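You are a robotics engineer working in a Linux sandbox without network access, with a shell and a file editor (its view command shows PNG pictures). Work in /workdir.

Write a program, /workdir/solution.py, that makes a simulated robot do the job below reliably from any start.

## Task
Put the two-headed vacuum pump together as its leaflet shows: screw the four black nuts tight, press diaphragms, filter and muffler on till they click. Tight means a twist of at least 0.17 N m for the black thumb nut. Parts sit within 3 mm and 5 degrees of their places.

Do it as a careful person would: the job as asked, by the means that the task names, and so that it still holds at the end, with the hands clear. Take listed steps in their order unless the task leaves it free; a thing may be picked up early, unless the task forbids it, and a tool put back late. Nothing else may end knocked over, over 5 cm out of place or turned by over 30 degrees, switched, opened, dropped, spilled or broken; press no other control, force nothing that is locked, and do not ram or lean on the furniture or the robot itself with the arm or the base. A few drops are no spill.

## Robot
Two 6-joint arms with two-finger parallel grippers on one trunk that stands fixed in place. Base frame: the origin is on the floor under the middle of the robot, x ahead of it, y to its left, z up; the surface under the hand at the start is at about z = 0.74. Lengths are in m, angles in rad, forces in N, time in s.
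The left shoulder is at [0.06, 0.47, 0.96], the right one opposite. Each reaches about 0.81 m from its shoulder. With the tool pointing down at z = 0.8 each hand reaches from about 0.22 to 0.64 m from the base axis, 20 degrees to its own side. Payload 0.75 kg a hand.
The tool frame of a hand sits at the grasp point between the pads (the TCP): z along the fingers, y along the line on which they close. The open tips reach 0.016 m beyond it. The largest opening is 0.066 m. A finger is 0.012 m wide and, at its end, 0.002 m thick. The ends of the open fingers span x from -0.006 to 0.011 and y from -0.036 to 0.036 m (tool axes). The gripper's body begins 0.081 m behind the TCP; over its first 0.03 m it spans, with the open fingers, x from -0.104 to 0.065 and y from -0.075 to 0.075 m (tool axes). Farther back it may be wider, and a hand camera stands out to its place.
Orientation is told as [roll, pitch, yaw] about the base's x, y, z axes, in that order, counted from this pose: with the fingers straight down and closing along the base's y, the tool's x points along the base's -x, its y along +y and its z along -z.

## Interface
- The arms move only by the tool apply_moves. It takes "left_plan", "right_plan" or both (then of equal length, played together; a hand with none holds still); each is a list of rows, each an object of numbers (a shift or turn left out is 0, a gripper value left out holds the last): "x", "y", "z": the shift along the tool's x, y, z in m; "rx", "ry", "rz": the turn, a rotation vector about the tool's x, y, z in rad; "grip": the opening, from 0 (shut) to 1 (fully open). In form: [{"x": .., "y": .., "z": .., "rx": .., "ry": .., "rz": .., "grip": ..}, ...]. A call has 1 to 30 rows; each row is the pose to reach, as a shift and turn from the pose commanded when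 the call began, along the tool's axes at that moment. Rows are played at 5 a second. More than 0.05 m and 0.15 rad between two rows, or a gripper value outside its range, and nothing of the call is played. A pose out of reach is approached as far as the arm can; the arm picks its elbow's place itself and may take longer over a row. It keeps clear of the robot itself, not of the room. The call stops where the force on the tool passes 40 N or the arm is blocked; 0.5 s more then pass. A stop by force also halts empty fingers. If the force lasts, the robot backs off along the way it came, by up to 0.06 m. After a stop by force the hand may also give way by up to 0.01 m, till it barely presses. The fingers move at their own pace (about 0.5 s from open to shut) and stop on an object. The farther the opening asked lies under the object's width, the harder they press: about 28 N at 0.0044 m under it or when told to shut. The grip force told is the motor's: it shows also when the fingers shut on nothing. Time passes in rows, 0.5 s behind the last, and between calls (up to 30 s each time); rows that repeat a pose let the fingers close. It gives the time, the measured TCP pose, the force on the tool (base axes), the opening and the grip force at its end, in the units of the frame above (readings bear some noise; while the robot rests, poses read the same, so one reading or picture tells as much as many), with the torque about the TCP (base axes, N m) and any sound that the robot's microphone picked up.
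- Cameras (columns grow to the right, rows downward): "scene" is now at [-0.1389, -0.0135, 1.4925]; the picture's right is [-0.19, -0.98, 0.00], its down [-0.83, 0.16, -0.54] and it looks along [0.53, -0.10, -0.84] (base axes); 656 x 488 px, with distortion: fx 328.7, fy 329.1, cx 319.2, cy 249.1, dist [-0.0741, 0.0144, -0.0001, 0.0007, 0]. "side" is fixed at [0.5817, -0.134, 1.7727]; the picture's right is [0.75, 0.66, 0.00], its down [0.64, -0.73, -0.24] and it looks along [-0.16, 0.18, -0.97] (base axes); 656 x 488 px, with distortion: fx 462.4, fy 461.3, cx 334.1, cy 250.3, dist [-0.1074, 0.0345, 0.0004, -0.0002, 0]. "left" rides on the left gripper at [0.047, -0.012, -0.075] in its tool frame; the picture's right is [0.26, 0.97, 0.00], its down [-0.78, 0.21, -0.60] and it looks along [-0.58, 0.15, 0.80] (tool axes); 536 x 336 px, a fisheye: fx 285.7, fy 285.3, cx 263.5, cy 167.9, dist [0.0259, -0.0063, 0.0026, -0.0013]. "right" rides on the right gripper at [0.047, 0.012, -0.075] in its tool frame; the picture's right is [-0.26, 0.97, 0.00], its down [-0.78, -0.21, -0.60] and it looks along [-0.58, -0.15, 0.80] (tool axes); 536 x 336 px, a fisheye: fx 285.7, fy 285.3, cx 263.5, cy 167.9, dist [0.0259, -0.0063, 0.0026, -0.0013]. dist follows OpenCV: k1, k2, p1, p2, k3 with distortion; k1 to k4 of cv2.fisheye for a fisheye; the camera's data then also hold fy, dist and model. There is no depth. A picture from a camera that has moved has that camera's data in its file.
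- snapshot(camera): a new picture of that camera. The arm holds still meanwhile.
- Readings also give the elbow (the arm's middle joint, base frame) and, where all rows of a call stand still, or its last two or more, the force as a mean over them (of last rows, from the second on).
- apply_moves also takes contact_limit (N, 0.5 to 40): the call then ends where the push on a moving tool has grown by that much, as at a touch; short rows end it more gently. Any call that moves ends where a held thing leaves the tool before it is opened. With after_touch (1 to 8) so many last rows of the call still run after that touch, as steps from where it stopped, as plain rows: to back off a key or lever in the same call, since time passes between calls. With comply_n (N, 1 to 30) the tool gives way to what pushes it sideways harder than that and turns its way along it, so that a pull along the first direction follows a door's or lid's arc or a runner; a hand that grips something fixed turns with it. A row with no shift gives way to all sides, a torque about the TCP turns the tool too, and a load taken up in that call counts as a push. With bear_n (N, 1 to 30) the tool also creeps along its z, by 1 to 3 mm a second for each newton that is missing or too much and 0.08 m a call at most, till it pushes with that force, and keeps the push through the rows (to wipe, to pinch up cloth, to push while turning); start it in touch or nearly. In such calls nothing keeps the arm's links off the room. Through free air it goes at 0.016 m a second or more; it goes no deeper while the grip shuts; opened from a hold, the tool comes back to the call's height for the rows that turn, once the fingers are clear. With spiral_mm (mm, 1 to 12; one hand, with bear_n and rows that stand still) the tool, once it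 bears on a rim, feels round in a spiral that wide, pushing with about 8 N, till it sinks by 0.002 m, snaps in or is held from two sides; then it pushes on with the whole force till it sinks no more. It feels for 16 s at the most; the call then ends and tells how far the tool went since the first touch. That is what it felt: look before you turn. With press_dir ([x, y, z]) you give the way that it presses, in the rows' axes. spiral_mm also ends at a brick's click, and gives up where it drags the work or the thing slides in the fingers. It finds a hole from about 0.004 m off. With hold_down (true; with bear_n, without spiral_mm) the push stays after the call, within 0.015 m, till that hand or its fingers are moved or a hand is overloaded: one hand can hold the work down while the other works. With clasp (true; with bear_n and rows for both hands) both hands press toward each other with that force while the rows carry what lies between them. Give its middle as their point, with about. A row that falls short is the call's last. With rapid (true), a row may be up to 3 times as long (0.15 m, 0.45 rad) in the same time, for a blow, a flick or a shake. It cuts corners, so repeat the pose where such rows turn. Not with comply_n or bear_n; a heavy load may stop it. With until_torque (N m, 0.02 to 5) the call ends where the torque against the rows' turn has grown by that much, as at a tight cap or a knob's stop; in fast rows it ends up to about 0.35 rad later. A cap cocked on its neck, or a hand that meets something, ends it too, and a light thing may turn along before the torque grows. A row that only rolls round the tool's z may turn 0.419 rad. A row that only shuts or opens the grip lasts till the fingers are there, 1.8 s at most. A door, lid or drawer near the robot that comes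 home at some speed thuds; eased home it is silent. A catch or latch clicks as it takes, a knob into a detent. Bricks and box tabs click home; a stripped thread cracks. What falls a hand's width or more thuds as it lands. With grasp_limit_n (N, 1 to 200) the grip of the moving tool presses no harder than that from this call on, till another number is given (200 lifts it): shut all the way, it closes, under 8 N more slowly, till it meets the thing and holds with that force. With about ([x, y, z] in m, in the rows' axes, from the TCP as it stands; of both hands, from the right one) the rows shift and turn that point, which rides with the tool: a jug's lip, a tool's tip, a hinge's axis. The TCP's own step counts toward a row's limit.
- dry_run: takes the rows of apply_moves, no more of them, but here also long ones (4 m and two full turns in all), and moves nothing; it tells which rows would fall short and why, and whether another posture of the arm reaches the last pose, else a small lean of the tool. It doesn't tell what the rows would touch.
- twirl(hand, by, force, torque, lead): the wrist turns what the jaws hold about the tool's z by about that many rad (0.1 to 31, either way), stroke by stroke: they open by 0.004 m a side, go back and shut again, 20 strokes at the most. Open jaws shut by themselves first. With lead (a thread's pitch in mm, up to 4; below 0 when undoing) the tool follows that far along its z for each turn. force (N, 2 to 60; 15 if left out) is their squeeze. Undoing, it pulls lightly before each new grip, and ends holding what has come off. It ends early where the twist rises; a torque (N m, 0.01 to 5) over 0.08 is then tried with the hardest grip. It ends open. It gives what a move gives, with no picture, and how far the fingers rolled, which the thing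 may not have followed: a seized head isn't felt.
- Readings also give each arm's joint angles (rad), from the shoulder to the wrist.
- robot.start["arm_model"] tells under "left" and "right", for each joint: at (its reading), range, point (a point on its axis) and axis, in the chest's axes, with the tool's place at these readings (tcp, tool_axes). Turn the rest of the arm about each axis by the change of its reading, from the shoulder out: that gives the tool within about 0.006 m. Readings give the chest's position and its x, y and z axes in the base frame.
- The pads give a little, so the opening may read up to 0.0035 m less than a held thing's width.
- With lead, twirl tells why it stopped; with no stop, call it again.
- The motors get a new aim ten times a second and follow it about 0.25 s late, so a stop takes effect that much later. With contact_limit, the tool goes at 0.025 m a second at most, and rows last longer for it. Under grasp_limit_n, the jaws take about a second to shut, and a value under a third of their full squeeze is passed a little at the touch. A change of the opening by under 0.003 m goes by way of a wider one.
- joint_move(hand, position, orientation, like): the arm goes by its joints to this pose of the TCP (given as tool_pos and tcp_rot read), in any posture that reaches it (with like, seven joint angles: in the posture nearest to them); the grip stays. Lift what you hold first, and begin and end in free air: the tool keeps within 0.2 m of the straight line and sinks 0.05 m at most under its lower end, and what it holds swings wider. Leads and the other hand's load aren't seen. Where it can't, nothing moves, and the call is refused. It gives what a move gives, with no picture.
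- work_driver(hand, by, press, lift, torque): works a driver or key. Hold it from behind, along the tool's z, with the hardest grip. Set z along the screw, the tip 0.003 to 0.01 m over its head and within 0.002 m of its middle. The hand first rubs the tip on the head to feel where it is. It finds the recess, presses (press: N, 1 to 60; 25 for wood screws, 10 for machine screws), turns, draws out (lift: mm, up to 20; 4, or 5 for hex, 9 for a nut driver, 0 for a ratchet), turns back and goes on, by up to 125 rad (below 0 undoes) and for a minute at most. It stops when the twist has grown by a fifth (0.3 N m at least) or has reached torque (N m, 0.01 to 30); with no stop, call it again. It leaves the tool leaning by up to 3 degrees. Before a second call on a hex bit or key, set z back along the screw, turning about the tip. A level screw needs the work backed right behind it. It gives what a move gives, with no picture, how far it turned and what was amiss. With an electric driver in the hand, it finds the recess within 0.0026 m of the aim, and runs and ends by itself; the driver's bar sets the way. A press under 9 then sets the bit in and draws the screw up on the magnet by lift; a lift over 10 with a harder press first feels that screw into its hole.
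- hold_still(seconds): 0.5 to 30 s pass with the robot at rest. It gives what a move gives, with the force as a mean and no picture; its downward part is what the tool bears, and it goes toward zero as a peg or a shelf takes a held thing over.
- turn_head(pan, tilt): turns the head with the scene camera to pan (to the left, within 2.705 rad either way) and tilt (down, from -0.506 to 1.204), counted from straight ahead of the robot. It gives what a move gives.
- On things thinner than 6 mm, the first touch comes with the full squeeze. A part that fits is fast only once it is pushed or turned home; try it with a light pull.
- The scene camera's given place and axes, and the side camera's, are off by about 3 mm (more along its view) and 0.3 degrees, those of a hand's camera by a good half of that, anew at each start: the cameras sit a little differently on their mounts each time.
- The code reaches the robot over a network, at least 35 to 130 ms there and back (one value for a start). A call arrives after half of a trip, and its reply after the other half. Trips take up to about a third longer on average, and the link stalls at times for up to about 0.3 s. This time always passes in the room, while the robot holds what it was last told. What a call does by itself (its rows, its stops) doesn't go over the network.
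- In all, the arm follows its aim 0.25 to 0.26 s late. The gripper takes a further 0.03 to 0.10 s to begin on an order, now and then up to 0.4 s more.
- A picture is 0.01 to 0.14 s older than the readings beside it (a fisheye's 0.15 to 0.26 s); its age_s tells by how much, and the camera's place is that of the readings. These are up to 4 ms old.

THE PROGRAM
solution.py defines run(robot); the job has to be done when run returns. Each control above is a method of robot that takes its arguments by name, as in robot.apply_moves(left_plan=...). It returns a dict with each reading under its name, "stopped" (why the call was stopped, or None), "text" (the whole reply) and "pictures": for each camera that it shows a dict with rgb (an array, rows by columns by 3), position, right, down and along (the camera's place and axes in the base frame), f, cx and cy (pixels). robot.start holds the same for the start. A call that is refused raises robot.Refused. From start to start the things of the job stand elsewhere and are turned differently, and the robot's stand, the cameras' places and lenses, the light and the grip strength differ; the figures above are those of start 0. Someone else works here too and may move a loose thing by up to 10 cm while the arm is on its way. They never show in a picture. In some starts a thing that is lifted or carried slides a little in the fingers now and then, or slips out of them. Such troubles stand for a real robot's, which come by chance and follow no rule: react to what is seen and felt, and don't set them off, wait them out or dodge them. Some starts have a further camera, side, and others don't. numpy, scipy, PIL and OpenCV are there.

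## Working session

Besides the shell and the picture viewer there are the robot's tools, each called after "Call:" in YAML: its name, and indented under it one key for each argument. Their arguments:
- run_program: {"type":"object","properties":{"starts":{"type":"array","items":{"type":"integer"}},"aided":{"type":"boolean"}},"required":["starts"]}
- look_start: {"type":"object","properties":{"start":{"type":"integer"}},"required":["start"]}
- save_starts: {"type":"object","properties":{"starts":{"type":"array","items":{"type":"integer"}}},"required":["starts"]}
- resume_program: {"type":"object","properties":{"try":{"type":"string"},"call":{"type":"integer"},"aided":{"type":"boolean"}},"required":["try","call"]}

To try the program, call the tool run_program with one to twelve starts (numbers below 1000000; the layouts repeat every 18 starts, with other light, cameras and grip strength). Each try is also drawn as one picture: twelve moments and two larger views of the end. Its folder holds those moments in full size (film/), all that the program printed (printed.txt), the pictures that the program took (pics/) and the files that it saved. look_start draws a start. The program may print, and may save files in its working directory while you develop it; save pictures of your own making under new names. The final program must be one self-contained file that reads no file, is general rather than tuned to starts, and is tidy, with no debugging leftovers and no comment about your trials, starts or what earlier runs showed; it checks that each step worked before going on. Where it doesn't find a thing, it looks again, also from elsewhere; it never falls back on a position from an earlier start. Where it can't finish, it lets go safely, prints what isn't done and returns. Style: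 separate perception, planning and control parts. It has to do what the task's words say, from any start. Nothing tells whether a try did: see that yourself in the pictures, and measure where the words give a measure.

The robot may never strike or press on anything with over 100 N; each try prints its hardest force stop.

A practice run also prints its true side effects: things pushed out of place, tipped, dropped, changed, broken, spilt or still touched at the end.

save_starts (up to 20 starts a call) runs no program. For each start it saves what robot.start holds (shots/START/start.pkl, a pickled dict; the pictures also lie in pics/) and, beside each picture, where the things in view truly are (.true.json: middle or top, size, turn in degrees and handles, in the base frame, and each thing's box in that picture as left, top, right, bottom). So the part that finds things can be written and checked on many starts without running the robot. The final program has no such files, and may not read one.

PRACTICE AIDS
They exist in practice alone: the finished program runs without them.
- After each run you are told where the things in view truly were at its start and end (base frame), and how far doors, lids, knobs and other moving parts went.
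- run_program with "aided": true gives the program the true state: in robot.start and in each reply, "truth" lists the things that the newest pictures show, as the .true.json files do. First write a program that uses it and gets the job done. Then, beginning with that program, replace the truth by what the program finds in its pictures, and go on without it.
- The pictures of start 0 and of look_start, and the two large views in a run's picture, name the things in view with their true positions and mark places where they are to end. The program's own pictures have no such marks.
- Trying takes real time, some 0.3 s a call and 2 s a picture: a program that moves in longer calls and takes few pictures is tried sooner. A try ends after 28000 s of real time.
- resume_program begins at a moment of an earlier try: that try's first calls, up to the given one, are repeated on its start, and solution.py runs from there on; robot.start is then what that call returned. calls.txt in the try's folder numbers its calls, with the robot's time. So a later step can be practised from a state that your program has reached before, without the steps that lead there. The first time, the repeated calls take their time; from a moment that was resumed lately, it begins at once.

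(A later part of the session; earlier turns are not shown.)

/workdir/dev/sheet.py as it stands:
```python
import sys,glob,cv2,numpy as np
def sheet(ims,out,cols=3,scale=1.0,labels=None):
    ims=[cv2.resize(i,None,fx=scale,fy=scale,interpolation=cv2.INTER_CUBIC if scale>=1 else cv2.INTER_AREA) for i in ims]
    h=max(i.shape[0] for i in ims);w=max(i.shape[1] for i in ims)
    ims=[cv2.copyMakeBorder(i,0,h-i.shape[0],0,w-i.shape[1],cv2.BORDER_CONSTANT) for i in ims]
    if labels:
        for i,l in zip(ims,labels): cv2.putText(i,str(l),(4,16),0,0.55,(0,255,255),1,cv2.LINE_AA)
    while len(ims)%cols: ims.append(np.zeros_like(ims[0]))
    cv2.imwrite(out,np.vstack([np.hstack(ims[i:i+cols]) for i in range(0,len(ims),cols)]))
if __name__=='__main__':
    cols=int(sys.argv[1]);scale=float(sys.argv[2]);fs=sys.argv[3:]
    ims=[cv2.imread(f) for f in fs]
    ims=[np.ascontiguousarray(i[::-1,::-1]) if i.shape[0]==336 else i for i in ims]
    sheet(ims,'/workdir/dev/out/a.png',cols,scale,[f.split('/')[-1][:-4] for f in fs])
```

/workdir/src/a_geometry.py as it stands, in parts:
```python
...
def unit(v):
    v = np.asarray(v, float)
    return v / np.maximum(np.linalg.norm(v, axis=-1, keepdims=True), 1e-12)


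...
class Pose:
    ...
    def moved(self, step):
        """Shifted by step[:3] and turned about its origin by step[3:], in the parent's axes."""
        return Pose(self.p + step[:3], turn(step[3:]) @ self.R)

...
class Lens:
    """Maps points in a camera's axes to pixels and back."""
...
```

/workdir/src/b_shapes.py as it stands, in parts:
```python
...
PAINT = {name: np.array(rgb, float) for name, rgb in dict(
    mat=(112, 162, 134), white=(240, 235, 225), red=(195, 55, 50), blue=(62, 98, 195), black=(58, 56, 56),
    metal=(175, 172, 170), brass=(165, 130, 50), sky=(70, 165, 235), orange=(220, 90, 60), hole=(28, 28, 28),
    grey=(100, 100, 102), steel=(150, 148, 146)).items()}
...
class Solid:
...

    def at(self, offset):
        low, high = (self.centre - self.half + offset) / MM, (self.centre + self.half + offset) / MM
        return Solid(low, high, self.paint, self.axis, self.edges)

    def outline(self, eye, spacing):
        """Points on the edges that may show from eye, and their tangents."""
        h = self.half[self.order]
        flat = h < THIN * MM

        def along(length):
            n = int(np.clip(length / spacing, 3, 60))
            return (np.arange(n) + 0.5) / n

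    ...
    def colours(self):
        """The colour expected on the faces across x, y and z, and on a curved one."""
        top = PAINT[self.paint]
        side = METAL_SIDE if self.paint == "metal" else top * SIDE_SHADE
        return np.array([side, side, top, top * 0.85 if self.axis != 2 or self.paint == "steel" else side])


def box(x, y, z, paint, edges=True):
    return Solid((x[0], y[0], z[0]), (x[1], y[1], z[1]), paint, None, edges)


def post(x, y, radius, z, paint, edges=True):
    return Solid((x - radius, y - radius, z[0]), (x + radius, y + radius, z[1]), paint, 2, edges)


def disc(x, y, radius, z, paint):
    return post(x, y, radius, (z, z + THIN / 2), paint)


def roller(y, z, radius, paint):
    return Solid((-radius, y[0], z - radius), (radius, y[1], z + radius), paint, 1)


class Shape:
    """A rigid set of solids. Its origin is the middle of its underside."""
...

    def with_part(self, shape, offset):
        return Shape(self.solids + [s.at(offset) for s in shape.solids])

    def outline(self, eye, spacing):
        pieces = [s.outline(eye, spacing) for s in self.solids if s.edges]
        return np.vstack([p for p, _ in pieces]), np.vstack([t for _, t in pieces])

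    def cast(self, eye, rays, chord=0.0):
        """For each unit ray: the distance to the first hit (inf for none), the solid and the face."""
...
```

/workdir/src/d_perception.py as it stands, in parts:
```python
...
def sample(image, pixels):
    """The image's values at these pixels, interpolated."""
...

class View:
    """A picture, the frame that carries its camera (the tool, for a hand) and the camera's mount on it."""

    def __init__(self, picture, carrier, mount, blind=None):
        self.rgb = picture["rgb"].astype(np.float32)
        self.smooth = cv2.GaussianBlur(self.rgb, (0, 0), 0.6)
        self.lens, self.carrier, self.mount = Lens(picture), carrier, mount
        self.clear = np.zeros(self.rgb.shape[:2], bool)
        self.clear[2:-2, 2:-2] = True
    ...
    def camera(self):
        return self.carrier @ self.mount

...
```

```bash
cd /workdir; python3 dev/sheet.py 3 1.0 runs/005_start0/pics/0{20,25,30,35,40,44,73,78,84}_*.png
```

```text
(no output)
```

View /workdir/dev/out/a.png

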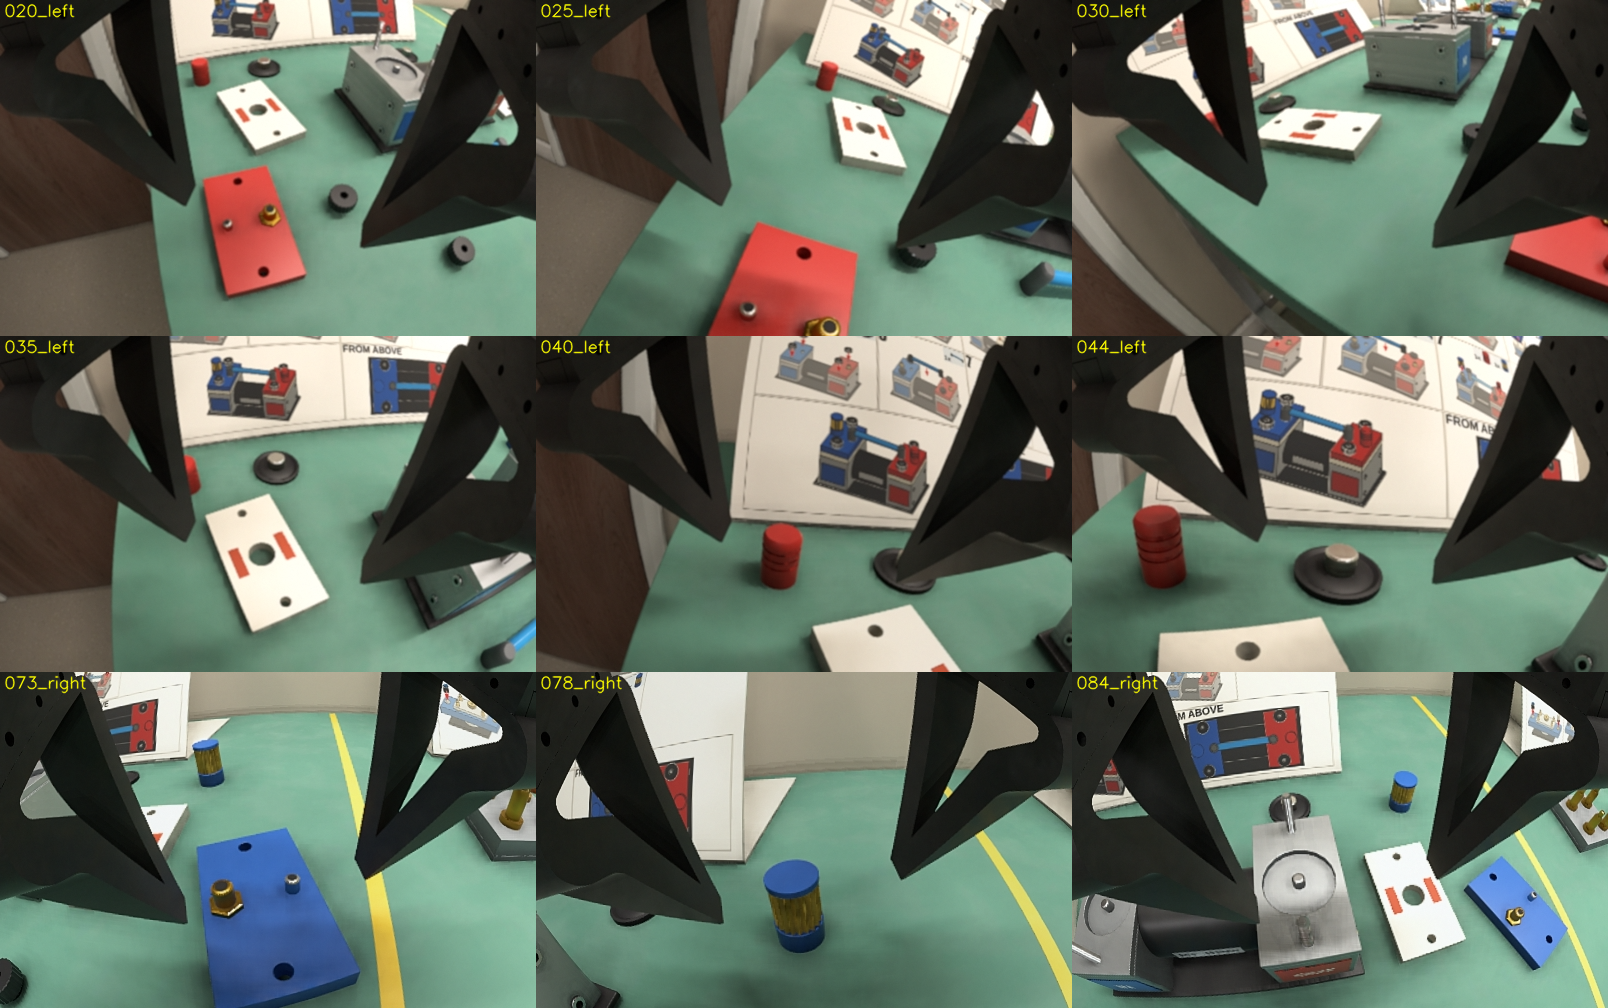

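```bash
cd /workdir; python3 -c "
import json
T=json.load(open('shots/0/pics/000_side.true.json'))
print({k:v for k,v in T.items() if k!='things'})
for t in T['things']: print(t)
"; cat dev/an2.py; cat runs/006_start0/calls.txt | head -8; cut -c1-220 runs/006_start0/printed.txt | head
```

```text
{'time_s': 0.0}
{'name': 'valve plate', 'centre': [0.576, 0.18, 0.745], 'size': [0.056, 0.1, 0.01], 'yaw': -80.0, 'tilt': 0, 'foot_top_z': [0.74, 0.75], 'box': [397, 236, 447, 279]}
{'name': 'blue pump head', 'centre': [0.501, -0.281, 0.752], 'size': [0.056, 0.1, 0.025], 'yaw': -69.0, 'tilt': 0, 'foot_top_z': [0.74, 0.765], 'box': [233, 370, 287, 411]}
{'name': 'valve plate', 'centre': [0.539, -0.185, 0.745], 'size': [0.056, 0.1, 0.01], 'yaw': -87.0, 'tilt': 0, 'foot_top_z': [0.74, 0.75], 'box': [278, 344, 330, 394]}
{'name': 'red pump head', 'centre': [0.451, 0.224, 0.752], 'size': [0.056, 0.1, 0.025], 'yaw': -92.0, 'tilt': 0, 'foot_top_z': [0.74, 0.765], 'box': [369, 187, 417, 232]}
{'name': 'link pipe', 'centre': [0.443, -0.018, 0.753], 'size': [0.125, 0.017, 0.026], 'yaw': -90.0, 'tilt': 0, 'foot_top_z': [0.74, 0.766], 'box': [301, 260, 341, 305]}
{'name': 'pump diaphragm', 'centre': [0.668, 0.145, 0.747], 'size': [0.044, 0.044, 0.014], 'yaw': -90.0, 'tilt': 0, 'foot_top_z': [0.74, 0.754], 'box': [434, 286, 453, 305]}
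{'name': 'black thumb nut', 'centre': [0.367, 0.07, 0.747], 'size': [0.024, 0.024, 0.015], 'yaw': -114.0, 'tilt': 0, 'foot_top_z': [0.74, 0.755], 'box': [317, 227, 328, 239]}
{'name': 'black thumb nut', 'centre': [0.449, 0.145, 0.747], 'size': [0.024, 0.024, 0.015], 'yaw': -57.0, 'tilt': 0, 'foot_top_z': [0.74, 0.755], 'box': [365, 227, 376, 238]}
{'name': 'pump diaphragm', 'centre': [0.662, -0.094, 0.747], 'size': [0.044, 0.044, 0.014], 'yaw': -116.0, 'tilt': 0, 'foot_top_z': [0.74, 0.754], 'box': [363, 365, 384, 385]}
{'name': 'black thumb nut', 'centre': [0.361, -0.104, 0.747], 'size': [0.024, 0.024, 0.015], 'yaw': -77.0, 'tilt': 0, 'foot_top_z': [0.74, 0.755], 'box': [263, 281, 275, 293]}
{'name': 'black thumb nut', 'centre': [0.425, -0.155, 0.747], 'size': [0.024, 0.024, 0.015], 'yaw': -90.0, 'tilt': 0, 'foot_top_z': [0.74, 0.755], 'box': [269, 317, 279, 329]}
{'name': 'inlet filter', 'centre': [0.649, -0.21, 0.76], 'size': [0.024, 0.024, 0.04], 'yaw': -104.0, 'tilt': 0, 'foot_top_z': [0.74, 0.78], 'box': [328, 406, 339, 420]}
{'name': 'exhaust muffler', 'centre': [0.664, 0.228, 0.755], 'size': [0.021, 0.021, 0.031], 'yaw': -58.0, 'tilt': 0, 'foot_top_z': [0.74, 0.771], 'box': [460, 260, 472, 271]}
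{'name': 'pump drive', 'centre': [0.54, -0.025, 0.79], 'size': [0.21, 0.108, 0.1], 'yaw': -90.0, 'tilt': 0, 'foot_top_z': [0.74, 0.84], 'box': [302, 262, 401, 366]}
from lib import *
import glob
for d in sorted(glob.glob('/workdir/runs/00[678]*')):
    am,ch,log=pickle.load(open(d+'/log.pkl','rb'))
    for h in('left','right'):
        K=Kin({'arm_model':am,'chest position':ch},h); L=[e for e in log if e['h']==h and 'qc' in e]
        for g in (L[:17],L[17:]):
            Q=np.array([np.array(e['rd'][h+'_joint angles'])[IDX] for e in g]); C=np.array([e['qc'] for e in g]); lag=(C-Q)[1:]*1e3; dq=np.diff(Q,axis=0)*1e3
            T=np.array([K.fk(q,True)[2].T@np.r_[e['rd'][h+'_force'],e['rd'][h+'_wrist_torque']] for q,e in zip(Q,g)])[1:]
            pe=np.array([K.fk(q)[0]-e['rd'][h+'_tool_pos'] for q,e in zip(Q,g)])*1e3
            s=''
            for j in range(6):
                a=lag[dq[:,j]>3,j];b=lag[dq[:,j]<-3,j]; k=np.polyfit(lag[:,j]*1e-3,T[:,j],1)[0]
                s+=f'| {a.mean():5.1f}~{a.std():.1f} {b.mean():5.1f}~{b.std():.1f} k{-k:4.0f}'
            print(d[-1],h[0],s,pe.mean(0).round(1),K.fk(Q[0],True)[2][2,1:3].round(2))
1 1.6 s apply_moves
2 4.2 s apply_moves
3 7.2 s apply_moves
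4 8.1 s joint_move
5 9.5 s apply_moves
6 10.9 s apply_moves
7 12.3 s apply_moves
8 13.5 s apply_moves
left jm [ 0.0002  0.002  -0.0034] [0.0057 0.0057 0.0033] [] 8.1
left jm [-0.001   0.0015 -0.0062] [0.0087 0.0137 0.0058] [] 32.6
right jm [ 0.0001 -0.002  -0.0027] [-0.0063  0.0078 -0.0029] [] 59.6
right jm [-0.0011 -0.0011 -0.0043] [-0.0117  0.0096 -0.0013] [] 83.0
real 100.1233594417572
```

```bash
cd /workdir; cat > src/c_parts.py <<'EOF'

# ======================================================================
# The parts of the pump and where they belong (mm; x ahead, y to the left)
# ======================================================================

BLOCK_Y, STUD_X, NIPPLE_Y = 70.2, 40.0, 16.1
BLOCK_TOP, PLATE_TOP, HEAD_TOP, STUD_TOP = 65.0, 75.0, 87.0, 100.0


def drive_shape():
    solids = [box((-53.9, 53.9), (-105.2, 105.2), (0, 5.9), "black"), roller((-42.2, 42.2), 36.3, 27.8, "black")]
    for y, label in ((BLOCK_Y, "blue"), (-BLOCK_Y, "red")):
        solids += [box((-49.9, 49.9), (y - 28, y + 28), (5.9, 64.9), "metal"), disc(0, y, 22.9, 64.9, "steel"),
                   box((-50.0, -49.9), (y - 23.2, y + 23.2), (14.4, 50.9), label), disc(0, y, 3.9, 67.7, "steel")]
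        solids += [post(x, y, 2.9, (64.9, 98.4), "steel") for x in (-STUD_X, STUD_X)]
    return Shape(solids)


def plate_shape():
    return Shape([box((-50.1, 50.1), (-28.1, 28.1), (0, 9.6), "white"), disc(0, 0, 9.5, 9.6, "hole")]
                 + [disc(x, 0, 3.45, 9.6, "hole") for x in (-STUD_X, STUD_X)]
                 + [box((-11.8, 11.8), y, (9.6, 9.7), "orange") for y in ((14.2, 21.8), (-21.8, -14.2))])


def head_shape(paint, y):
    """y is the place of the brass nipple; the steel one stands opposite."""
    return Shape([box((-50, 50), (-28, 28), (0, 11.4), paint), post(0, y, 7.7, (11.4, 14.2), "brass"),
                  post(0, y, 4.8, (14.2, 23.4), "brass"), disc(0, y, 2.8, 25.0, "hole"),
                  post(0, -y, 3.0, (11.4, 19.0), "steel", False), disc(0, -y, 1.75, 19.9, "hole")]
                 + [disc(x, 0, 3.7, 11.4, "hole") for x in (-STUD_X, STUD_X)])


def pipe_shape():
    ends = (NIPPLE_Y - BLOCK_Y, BLOCK_Y - NIPPLE_Y)
    return Shape([roller(ends, 17.1, 5.7, "sky")] + [post(0, y, 8.45, (0, 22.4), "grey") for y in ends]
                 + [disc(0, y, 6.0, 25.6, "grey") for y in ends])


class Kind:
    """A sort of part.

    width: across the grip. tips: how high over its underside the finger ends may reach down to.
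    period: the turn after which it looks the same (0 for a round one). across: the hand's heading to it.
    """

    def __init__(self, name, shape, width=0.0, tips=0.0, period=0.0, across=0.0):
        self.name, self.shape, self.width, self.tips = name, shape, width * MM, tips * MM
        self.period, self.across = period, across


DRIVE = Kind("pump drive", drive_shape(), period=2 * np.pi)
PLATE = Kind("valve plate", plate_shape(), 56, 2.0, np.pi)
BLUE_HEAD = Kind("blue pump head", head_shape("blue", NIPPLE_Y), 56, 2.0, 2 * np.pi)
RED_HEAD = Kind("red pump head", head_shape("red", -NIPPLE_Y), 56, 2.0, 2 * np.pi)
PIPE = Kind("link pipe", pipe_shape(), 11.4, 8.0, np.pi, np.pi / 2)
DIAPHRAGM = Kind("pump diaphragm", Shape([post(0, 0, 21.9, (0, 3.5), "black"), disc(0, 0, 7.85, 13.2, "metal"),
                                          post(0, 0, 7.85, (3.5, 13.2), "black", False)]), 15.7, 5.5)
NUT = Kind("black thumb nut", Shape([post(0, 0, 8.0, (0, 5.3), "black", False), disc(0, 0, 3.15, 14.4, "hole"),
                                     post(0, 0, 11.7, (5.3, 14.4), "black")]), 23.5, 4.0)
FILTER = Kind("inlet filter", Shape([post(0, 0, 11.8, (0, 11.4), "blue"), post(0, 0, 11.4, (11.4, 35.8), "brass"),
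                                     post(0, 0, 11.9, (35.8, 38.5), "blue")]), 23.0, 20.0)
MUFFLER = Kind("exhaust muffler", Shape([post(0, 0, 10.1, (0, 29.7), "red")]), 20.3, 13.0)
EOF
python3 - <<'EOF'
import re
s=open('/workdir/src/d_perception.py').read()
head=s[:s.index('class View:')]
rest='''class Body:
    """A frame whose pose in its parent (or in the room) is known to within some slack.

    The slack is one sigma of three shifts and three turns, or a square root of their covariance.
    """

    def __init__(self, pose, slack=(0,) * 6, parent=None):
        self.pose, self.parent = pose, parent
        self.loosen(slack)

    def loosen(self, slack):
        self.root = np.diag(slack) if np.ndim(slack) == 1 else slack
        self.spread = self.root @ self.root.T

    @property
    def place(self):
        return self.pose if self.parent is None else self.parent.place @ self.pose

    @property
    def lineage(self):
        return [self] + (self.parent.lineage if self.parent else [])

    def attach(self, parent, slack):
        self.pose, self.parent = (parent.place.inv @ self.place if parent else self.place), parent
        self.loosen(slack)

    def pixel_motion(self, motion, points):
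        """How pixels move with this body's three shifts and three turns, given how they move with its points."""
        axes = self.parent.place.R if self.parent else np.eye(3)
        return np.concatenate([motion @ axes, np.cross((points - self.place.p)[:, None], motion) @ axes], -1)


class Item(Body):
    """A part. edges and support tell how many of its edge points were last in view, and the share confirmed."""

    def __init__(self, kind, pose, slack=(0,) * 6, parent=None):
        super().__init__(pose, slack, parent)
        self.kind, self.shape = kind, kind.shape
        self.edges, self.support = 0, 0.0


class View:
    """A picture and the body of its camera."""

    def __init__(self, picture, camera, blind=None):
        self.rgb = picture["rgb"].astype(np.float32)
        self.smooth = cv2.GaussianBlur(self.rgb, (0, 0), 0.6)
        self.lens, self.camera = Lens(picture), camera
        self.clear = np.zeros(self.rgb.shape[:2], bool)
        self.clear[2:-2, 2:-2] = True
        if blind is not None:
            self.clear &= ~blind

    @property
    def eye(self):
        return self.camera.place.p

    def project(self, points):
        return self.lens.project(self.camera.place.inv(points))

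    def rays(self, pixels):
        return self.lens.rays(pixels) @ self.camera.place.R.T

    def shows(self, pixels):
        x, y = np.round(pixels[..., 0]).astype(int), np.round(pixels[..., 1]).astype(int)
        rows, columns = self.clear.shape
        return self.clear[np.clip(y, 0, rows - 1), np.clip(x, 0, columns - 1)]

    def on_plane(self, pixels, height):
        rays, eye = self.rays(pixels), self.eye
        return eye + rays * ((height - eye[2]) / np.minimum(rays[..., 2], -0.05))[..., None]


def cast_scene(eye, items, rays, chord=0.0):
    """For rays from eye: the depth of the first hit, the item hit and the colour to expect."""
    depth, owner = np.full(len(rays), np.inf), np.full(len(rays), -1)
    colour = np.tile(PAINT["mat"], (len(rays), 1))
    for index, item in enumerate(items):
        pose = item.place
        towards = pose(item.shape.middle) - eye
        near = np.flatnonzero(towards @ towards - (rays @ towards) ** 2 < item.shape.radius ** 2)
        if len(near):
            d, which, face = item.shape.cast(pose.inv(eye), rays[near] @ pose.R, chord)
            first = d < depth[near]
            hit = near[first]
            depth[hit], owner[hit] = d[first], index
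            colour[hit] = item.shape.colours[which[first], face[first]]
    return depth, owner, colour


class Edges:
    """The points on the items' edges that the view should show, and the change of colour across each."""

    def __init__(self, view, items, pitch=4.0):
        eye = view.eye
        points, tangents, owner = [np.zeros((0, 3))], [np.zeros((0, 3))], [np.zeros(0, int)]
        for index, item in enumerate(items):
            pose = item.place
            spacing = pitch * np.linalg.norm(pose(item.shape.middle) - eye) / view.lens.focal[0]
            p, t = item.shape.outline(pose.inv(eye), spacing)
            points.append(pose(p))
            tangents.append(t @ pose.R.T)
            owner.append(np.full(len(p), index))
        points, tangents, owner = np.vstack(points), np.vstack(tangents), np.concatenate(owner)
        pixels = view.project(points)
        ahead = unit(points - eye) @ view.camera.place.R[:, 2] > 0.3
        keep = np.flatnonzero(view.shows(pixels) & ahead)
        reach = np.linalg.norm(points[keep] - eye, axis=1)
        keep = keep[cast_scene(eye, items, unit(points[keep] - eye), 0.05 * MM)[0] > reach - 0.6 * MM]
        self.view, self.points, self.owner, self.pixels = view, points[keep], owner[keep], pixels[keep]
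        self.along = unit(view.project(self.points + tangents[keep] * 1e-4) - self.pixels)
        self.normal = self.along[:, ::-1] * [1, -1]
        self.change = np.zeros((len(keep), 3))
        if len(keep):
            beside = np.vstack([self.pixels + 1.2 * self.normal, self.pixels - 1.2 * self.normal])
            colour = cast_scene(eye, items, view.rays(beside))[2]
            self.change = colour[:len(keep)] - colour[len(keep):]

    def keep(self, chosen):
        for name in ("points", "owner", "pixels", "along", "normal", "change"):
            setattr(self, name, getattr(self, name)[chosen])

    def strength(self, gradient):
        """How well colour gradients (point, candidate, rgb) across the edges agree with the expected change."""
        size = np.linalg.norm(self.change, axis=1)[:, None]
        signed = np.einsum("nkc,nc->nk", gradient, unit(self.change))
        plain = np.linalg.norm(gradient, axis=-1)
        return np.where(size > 110, np.maximum(signed, 0), np.maximum(signed, 0.7 * plain))

    def match(self, span):
        """The offset along each normal to the likeliest edge in the picture, and its weight."""
        if not len(self.owner):
            return np.zeros(0), np.zeros(0)
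        steps = np.arange(-span - 1.0, span + 1.01, 0.5)
        line = self.pixels[:, None] + steps[None, :, None] * self.normal[:, None]
        profile = sum(sample(self.view.smooth, line + s * self.along[:, None]) for s in (-1.0, 0.0, 1.0)) / 3
        strength = self.strength(profile[:, 2:] - profile[:, :-2])
        left, mid, right, offsets = strength[:, :-2], strength[:, 1:-1], strength[:, 2:], steps[2:-2]
        peak = (mid >= left) & (mid > right) & (mid > 3.0) & self.view.shows(line[:, 2:-2])
        score = peak * np.sqrt(np.minimum(mid, 60)) * np.exp(-(offsets / span) ** 2)
        rows, best = np.arange(len(score)), score.argmax(1)
        left, mid, right = left[rows, best], mid[rows, best], right[rows, best]
        offset = offsets[best] + 0.25 * (left - right) / np.minimum(left - 2 * mid + right, -1e-6)
        found = score[rows, best] > 0
        return np.where(found, offset, 0.0), found * np.minimum(mid / 20, 1.0)

    def motion(self, items, bodies):
        """How each pixel moves as each body moves: (point, 2, body, 6)."""
        view = self.view
        slope = np.stack([view.project(self.points + d) - self.pixels for d in np.eye(3) * 1e-5], -1) / 1e-5
        result = np.zeros((len(self.owner), 2, len(bodies), 6))
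        for index, body in enumerate(bodies):
            sign = (np.array([body in item.lineage for item in items], int) - (body in view.camera.lineage))[self.owner]
            own = sign != 0
            result[own, :, index] = body.pixel_motion(slope[own], self.points[own]) * sign[own, None, None]
        return result


def fit(views, items, spans=(6, 3, 2)):
    """Adjusts the cameras and the items, each within its slack, till the edges agree with the pictures."""
    lineages = [body for thing in [view.camera for view in views] + items for body in thing.lineage]
    bodies = [body for body in dict.fromkeys(lineages) if body.root.any()]
    starts, roots = [body.pose for body in bodies], np.array([body.root for body in bodies])
    state = np.zeros(6 * len(bodies))
    for span in spans:
        edges = [Edges(view, items) for view in views]
        offset, weight = map(np.concatenate, zip(*[e.match(span) for e in edges]))
        slope = np.concatenate([np.einsum("nu,nubk->nbk", e.normal, e.motion(items, bodies)) for e in edges])
        slope = np.einsum("nbk,bkj->nbj", slope, roots).reshape(len(offset), len(state))
        step = np.zeros(len(state))
        for width in np.geomspace(span * 0.7, max(0.5, span * 0.2), 5):
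            w = weight / (1 + ((offset - slope @ step) / width) ** 2) ** 2
            spread = np.linalg.inv(slope.T @ (slope * w[:, None]) + np.eye(len(state)))
            step = spread @ (slope.T @ (w * offset) - state)
        state += step
        for index, body in enumerate(bodies):
            own = slice(6 * index, 6 * index + 6)
            body.pose = starts[index].moved(body.root @ state[own])
            body.spread = body.root @ spread[own, own] @ body.root.T
    confirmed = (weight > 0.2) & (np.abs(offset - slope @ step) < 1.0)
    owner = np.concatenate([e.owner for e in edges])
    for index, item in enumerate(items):
        item.edges = int((owner == index).sum())
        item.support = confirmed[owner == index].mean() if item.edges else 0.0


def scan(view, items, body, steps):
    """Tries these steps on a body and keeps the one with which the edges agree best."""
    edges = Edges(view, items, 6.0)
    moving = np.flatnonzero(np.abs(edges.motion(items, [body])).sum((1, 2, 3)) > 0)
    if len(moving) < 6:
        return
    edges.keep(moving[::max(1, len(moving) // 250)])
    pixels = edges.pixels[:, None] + np.einsum("nuk,sk->nsu", edges.motion(items, [body])[:, :, 0], steps)
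    soft, across = cv2.GaussianBlur(view.rgb, (0, 0), 1.3), 1.5 * edges.normal[:, None]
    strength = edges.strength(sample(soft, pixels + across) - sample(soft, pixels - across))
    score = np.where(view.shows(pixels), np.sqrt(np.minimum(strength, 70)), 2.0).sum(0)
    body.pose = body.pose.moved(steps[score.argmax()])


def grid(*ranges):
    """All combinations of values; each range is (half its width, its step)."""
    axes = [np.arange(-round(width / step), round(width / step) + 1) * step for width, step in ranges]
    return np.stack(np.meshgrid(*axes, indexing="ij"), -1).reshape(-1, len(ranges))


def sweep_aim(view, items, body, angle):
    """Finds the aim of the camera that this body carries, when it may be off by this angle."""
    turns = grid((angle, 0.009), (angle, 0.009), (angle * 0.6, 0.035)) @ view.camera.place.R.T
    scan(view, items, body, np.hstack([np.cross(view.eye - body.pose.p, turns), turns]))
'''
open('/workdir/src/d_perception.py','w').write(head+rest)
s=open('/workdir/src/b_shapes.py').read()
a=s.index('    def at(self, offset):'); b=s.index('    def outline(self, eye, spacing):')
s=s[:a]+s[b:]
a=s.index('    def with_part('); b=s.index('    def outline(self, eye, spacing):',a)
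s=s[:a]+s[b:]
open('/workdir/src/b_shapes.py','w').write(s)
EOF
cd dev; python3 an2.py
```

```text
0 l |   2.0~0.7  -0.9~1.1 k 145|  -5.5~1.4 -50.3~1.8 k  82|  -0.9~3.5 -11.0~3.3 k 401|   4.3~2.6  -2.0~1.9 k  16|   0.6~3.9  -5.5~3.2 k -25|   1.4~3.7  -2.4~2.3 k   1 [-0. -0.  0.] [-0.6  -0.38]
0 l |   3.4~1.2  -2.4~1.0 k  97|  -2.9~1.6 -41.7~1.3 k  69|  -1.9~3.8 -10.5~3.6 k 459|   2.2~1.8  -2.9~4.2 k   4|   1.4~2.1  -1.6~3.2 k 218|   1.2~4.5  -1.3~2.5 k   1 [ 0.1 -0.  -0. ] [-0.47 -0.28]
0 r |   1.7~1.0  -2.5~1.0 k 113|  -3.7~2.1 -50.7~2.4 k  32|  -4.1~5.0 -13.5~6.3 k 383|   1.7~3.1  -1.2~2.0 k  22|   2.3~3.6  -3.1~5.8 k -35|   1.8~3.9  -3.9~2.9 k   2 [ 0.3 -0.1  0.2] [-0.6  -0.38]
0 r |   4.1~1.5  -1.9~1.8 k  85|  -1.7~1.1 -43.6~1.7 k  65|  -1.7~2.4 -14.3~2.9 k 391|   3.6~2.2  -3.0~2.8 k   0|   3.3~3.6  -2.9~1.8 k -27|   4.1~3.8  -2.2~2.2 k   6 [ 0.1 -0.1  0. ] [-0.47 -0.28]
1 l |   1.8~2.0  -1.2~2.1 k  61|  -5.7~1.9 -49.8~1.4 k 101|  -1.1~5.2 -15.6~3.3 k 304|   2.9~2.4  -3.1~4.0 k  11|   2.9~3.2  -4.6~3.6 k  58|   2.2~4.9  -0.6~3.3 k  -2 [ 0.1  0.  -0.2] [-0.6  -0.38]
1 l |   2.9~0.8  -3.0~1.6 k  77|  -2.9~1.9 -44.7~1.7 k  72|  -1.6~5.3 -10.8~4.8 k 314|   0.9~2.0  -0.5~2.5 k -13|   4.1~6.3  -4.0~3.0 k 193|   3.2~3.2  -2.9~2.3 k   9 [ 0.1 -0.1 -0. ] [-0.46 -0.28]
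1 r |   1.0~1.7  -2.4~2.3 k  95|  -7.0~2.9 -47.3~6.4 k  25|   4.5~4.0 -11.2~5.3 k 450|   1.9~3.7  -1.5~2.4 k   7|   0.6~3.9  -6.5~4.8 k  65|   0.5~4.4  -2.3~4.7 k   6 [ 0.1 -0.   0.2] [-0.6  -0.38]
1 r |   3.2~1.6  -1.9~1.3 k 105|  -4.5~2.4 -41.9~2.5 k  67|   2.8~1.7 -15.9~3.8 k 340|   1.7~2.4  -2.7~2.7 k  13|   3.4~3.3  -2.1~3.1 k  35|   3.3~2.1  -1.2~2.2 k   8 [ 0.1 -0.1  0. ] [-0.47 -0.28]
2 l |   2.9~1.5  -0.3~2.9 k  51|  -5.1~3.1 -47.3~3.4 k  94|   1.9~6.5 -15.1~7.3 k 240|   2.7~1.6  -3.2~3.8 k  17|  -2.4~6.9  -5.1~5.7 k   2|   3.0~3.0  -0.0~5.5 k   1 [ 0.1 -0.1 -0. ] [-0.6  -0.38]
2 l |   1.6~2.5  -1.5~3.6 k  39|  -1.4~5.5 -41.0~3.3 k  67|  -2.6~6.8 -18.5~5.7 k 235|   1.7~3.7  -0.0~1.3 k  34|   5.0~4.7   0.9~4.4 k 114|   2.6~2.4  -2.1~4.6 k   3 [ 0.1 -0.1 -0.1] [-0.47 -0.28]
2 r |   0.9~1.9  -2.2~2.0 k  17|  -1.0~8.2 -48.1~3.9 k  35|  -3.9~10.2 -19.7~9.9 k 166|   4.4~2.7  -0.8~3.2 k  21|   3.8~5.8  -5.5~4.9 k -75|   0.6~3.8  -3.6~3.8 k   3 [ 0.  -0.1 -0.1] [-0.6  -0.38]
2 r |   2.2~2.5  -4.4~3.1 k  47|  -2.6~5.0 -40.8~2.4 k  65|   1.0~4.4 -16.1~4.6 k 228|   2.2~2.1  -2.6~2.6 k  14|   2.1~3.0  -1.0~3.1 k -74|   2.0~6.3  -4.5~3.6 k   2 [ 0.1 -0.1  0. ] [-0.46 -0.28]
```

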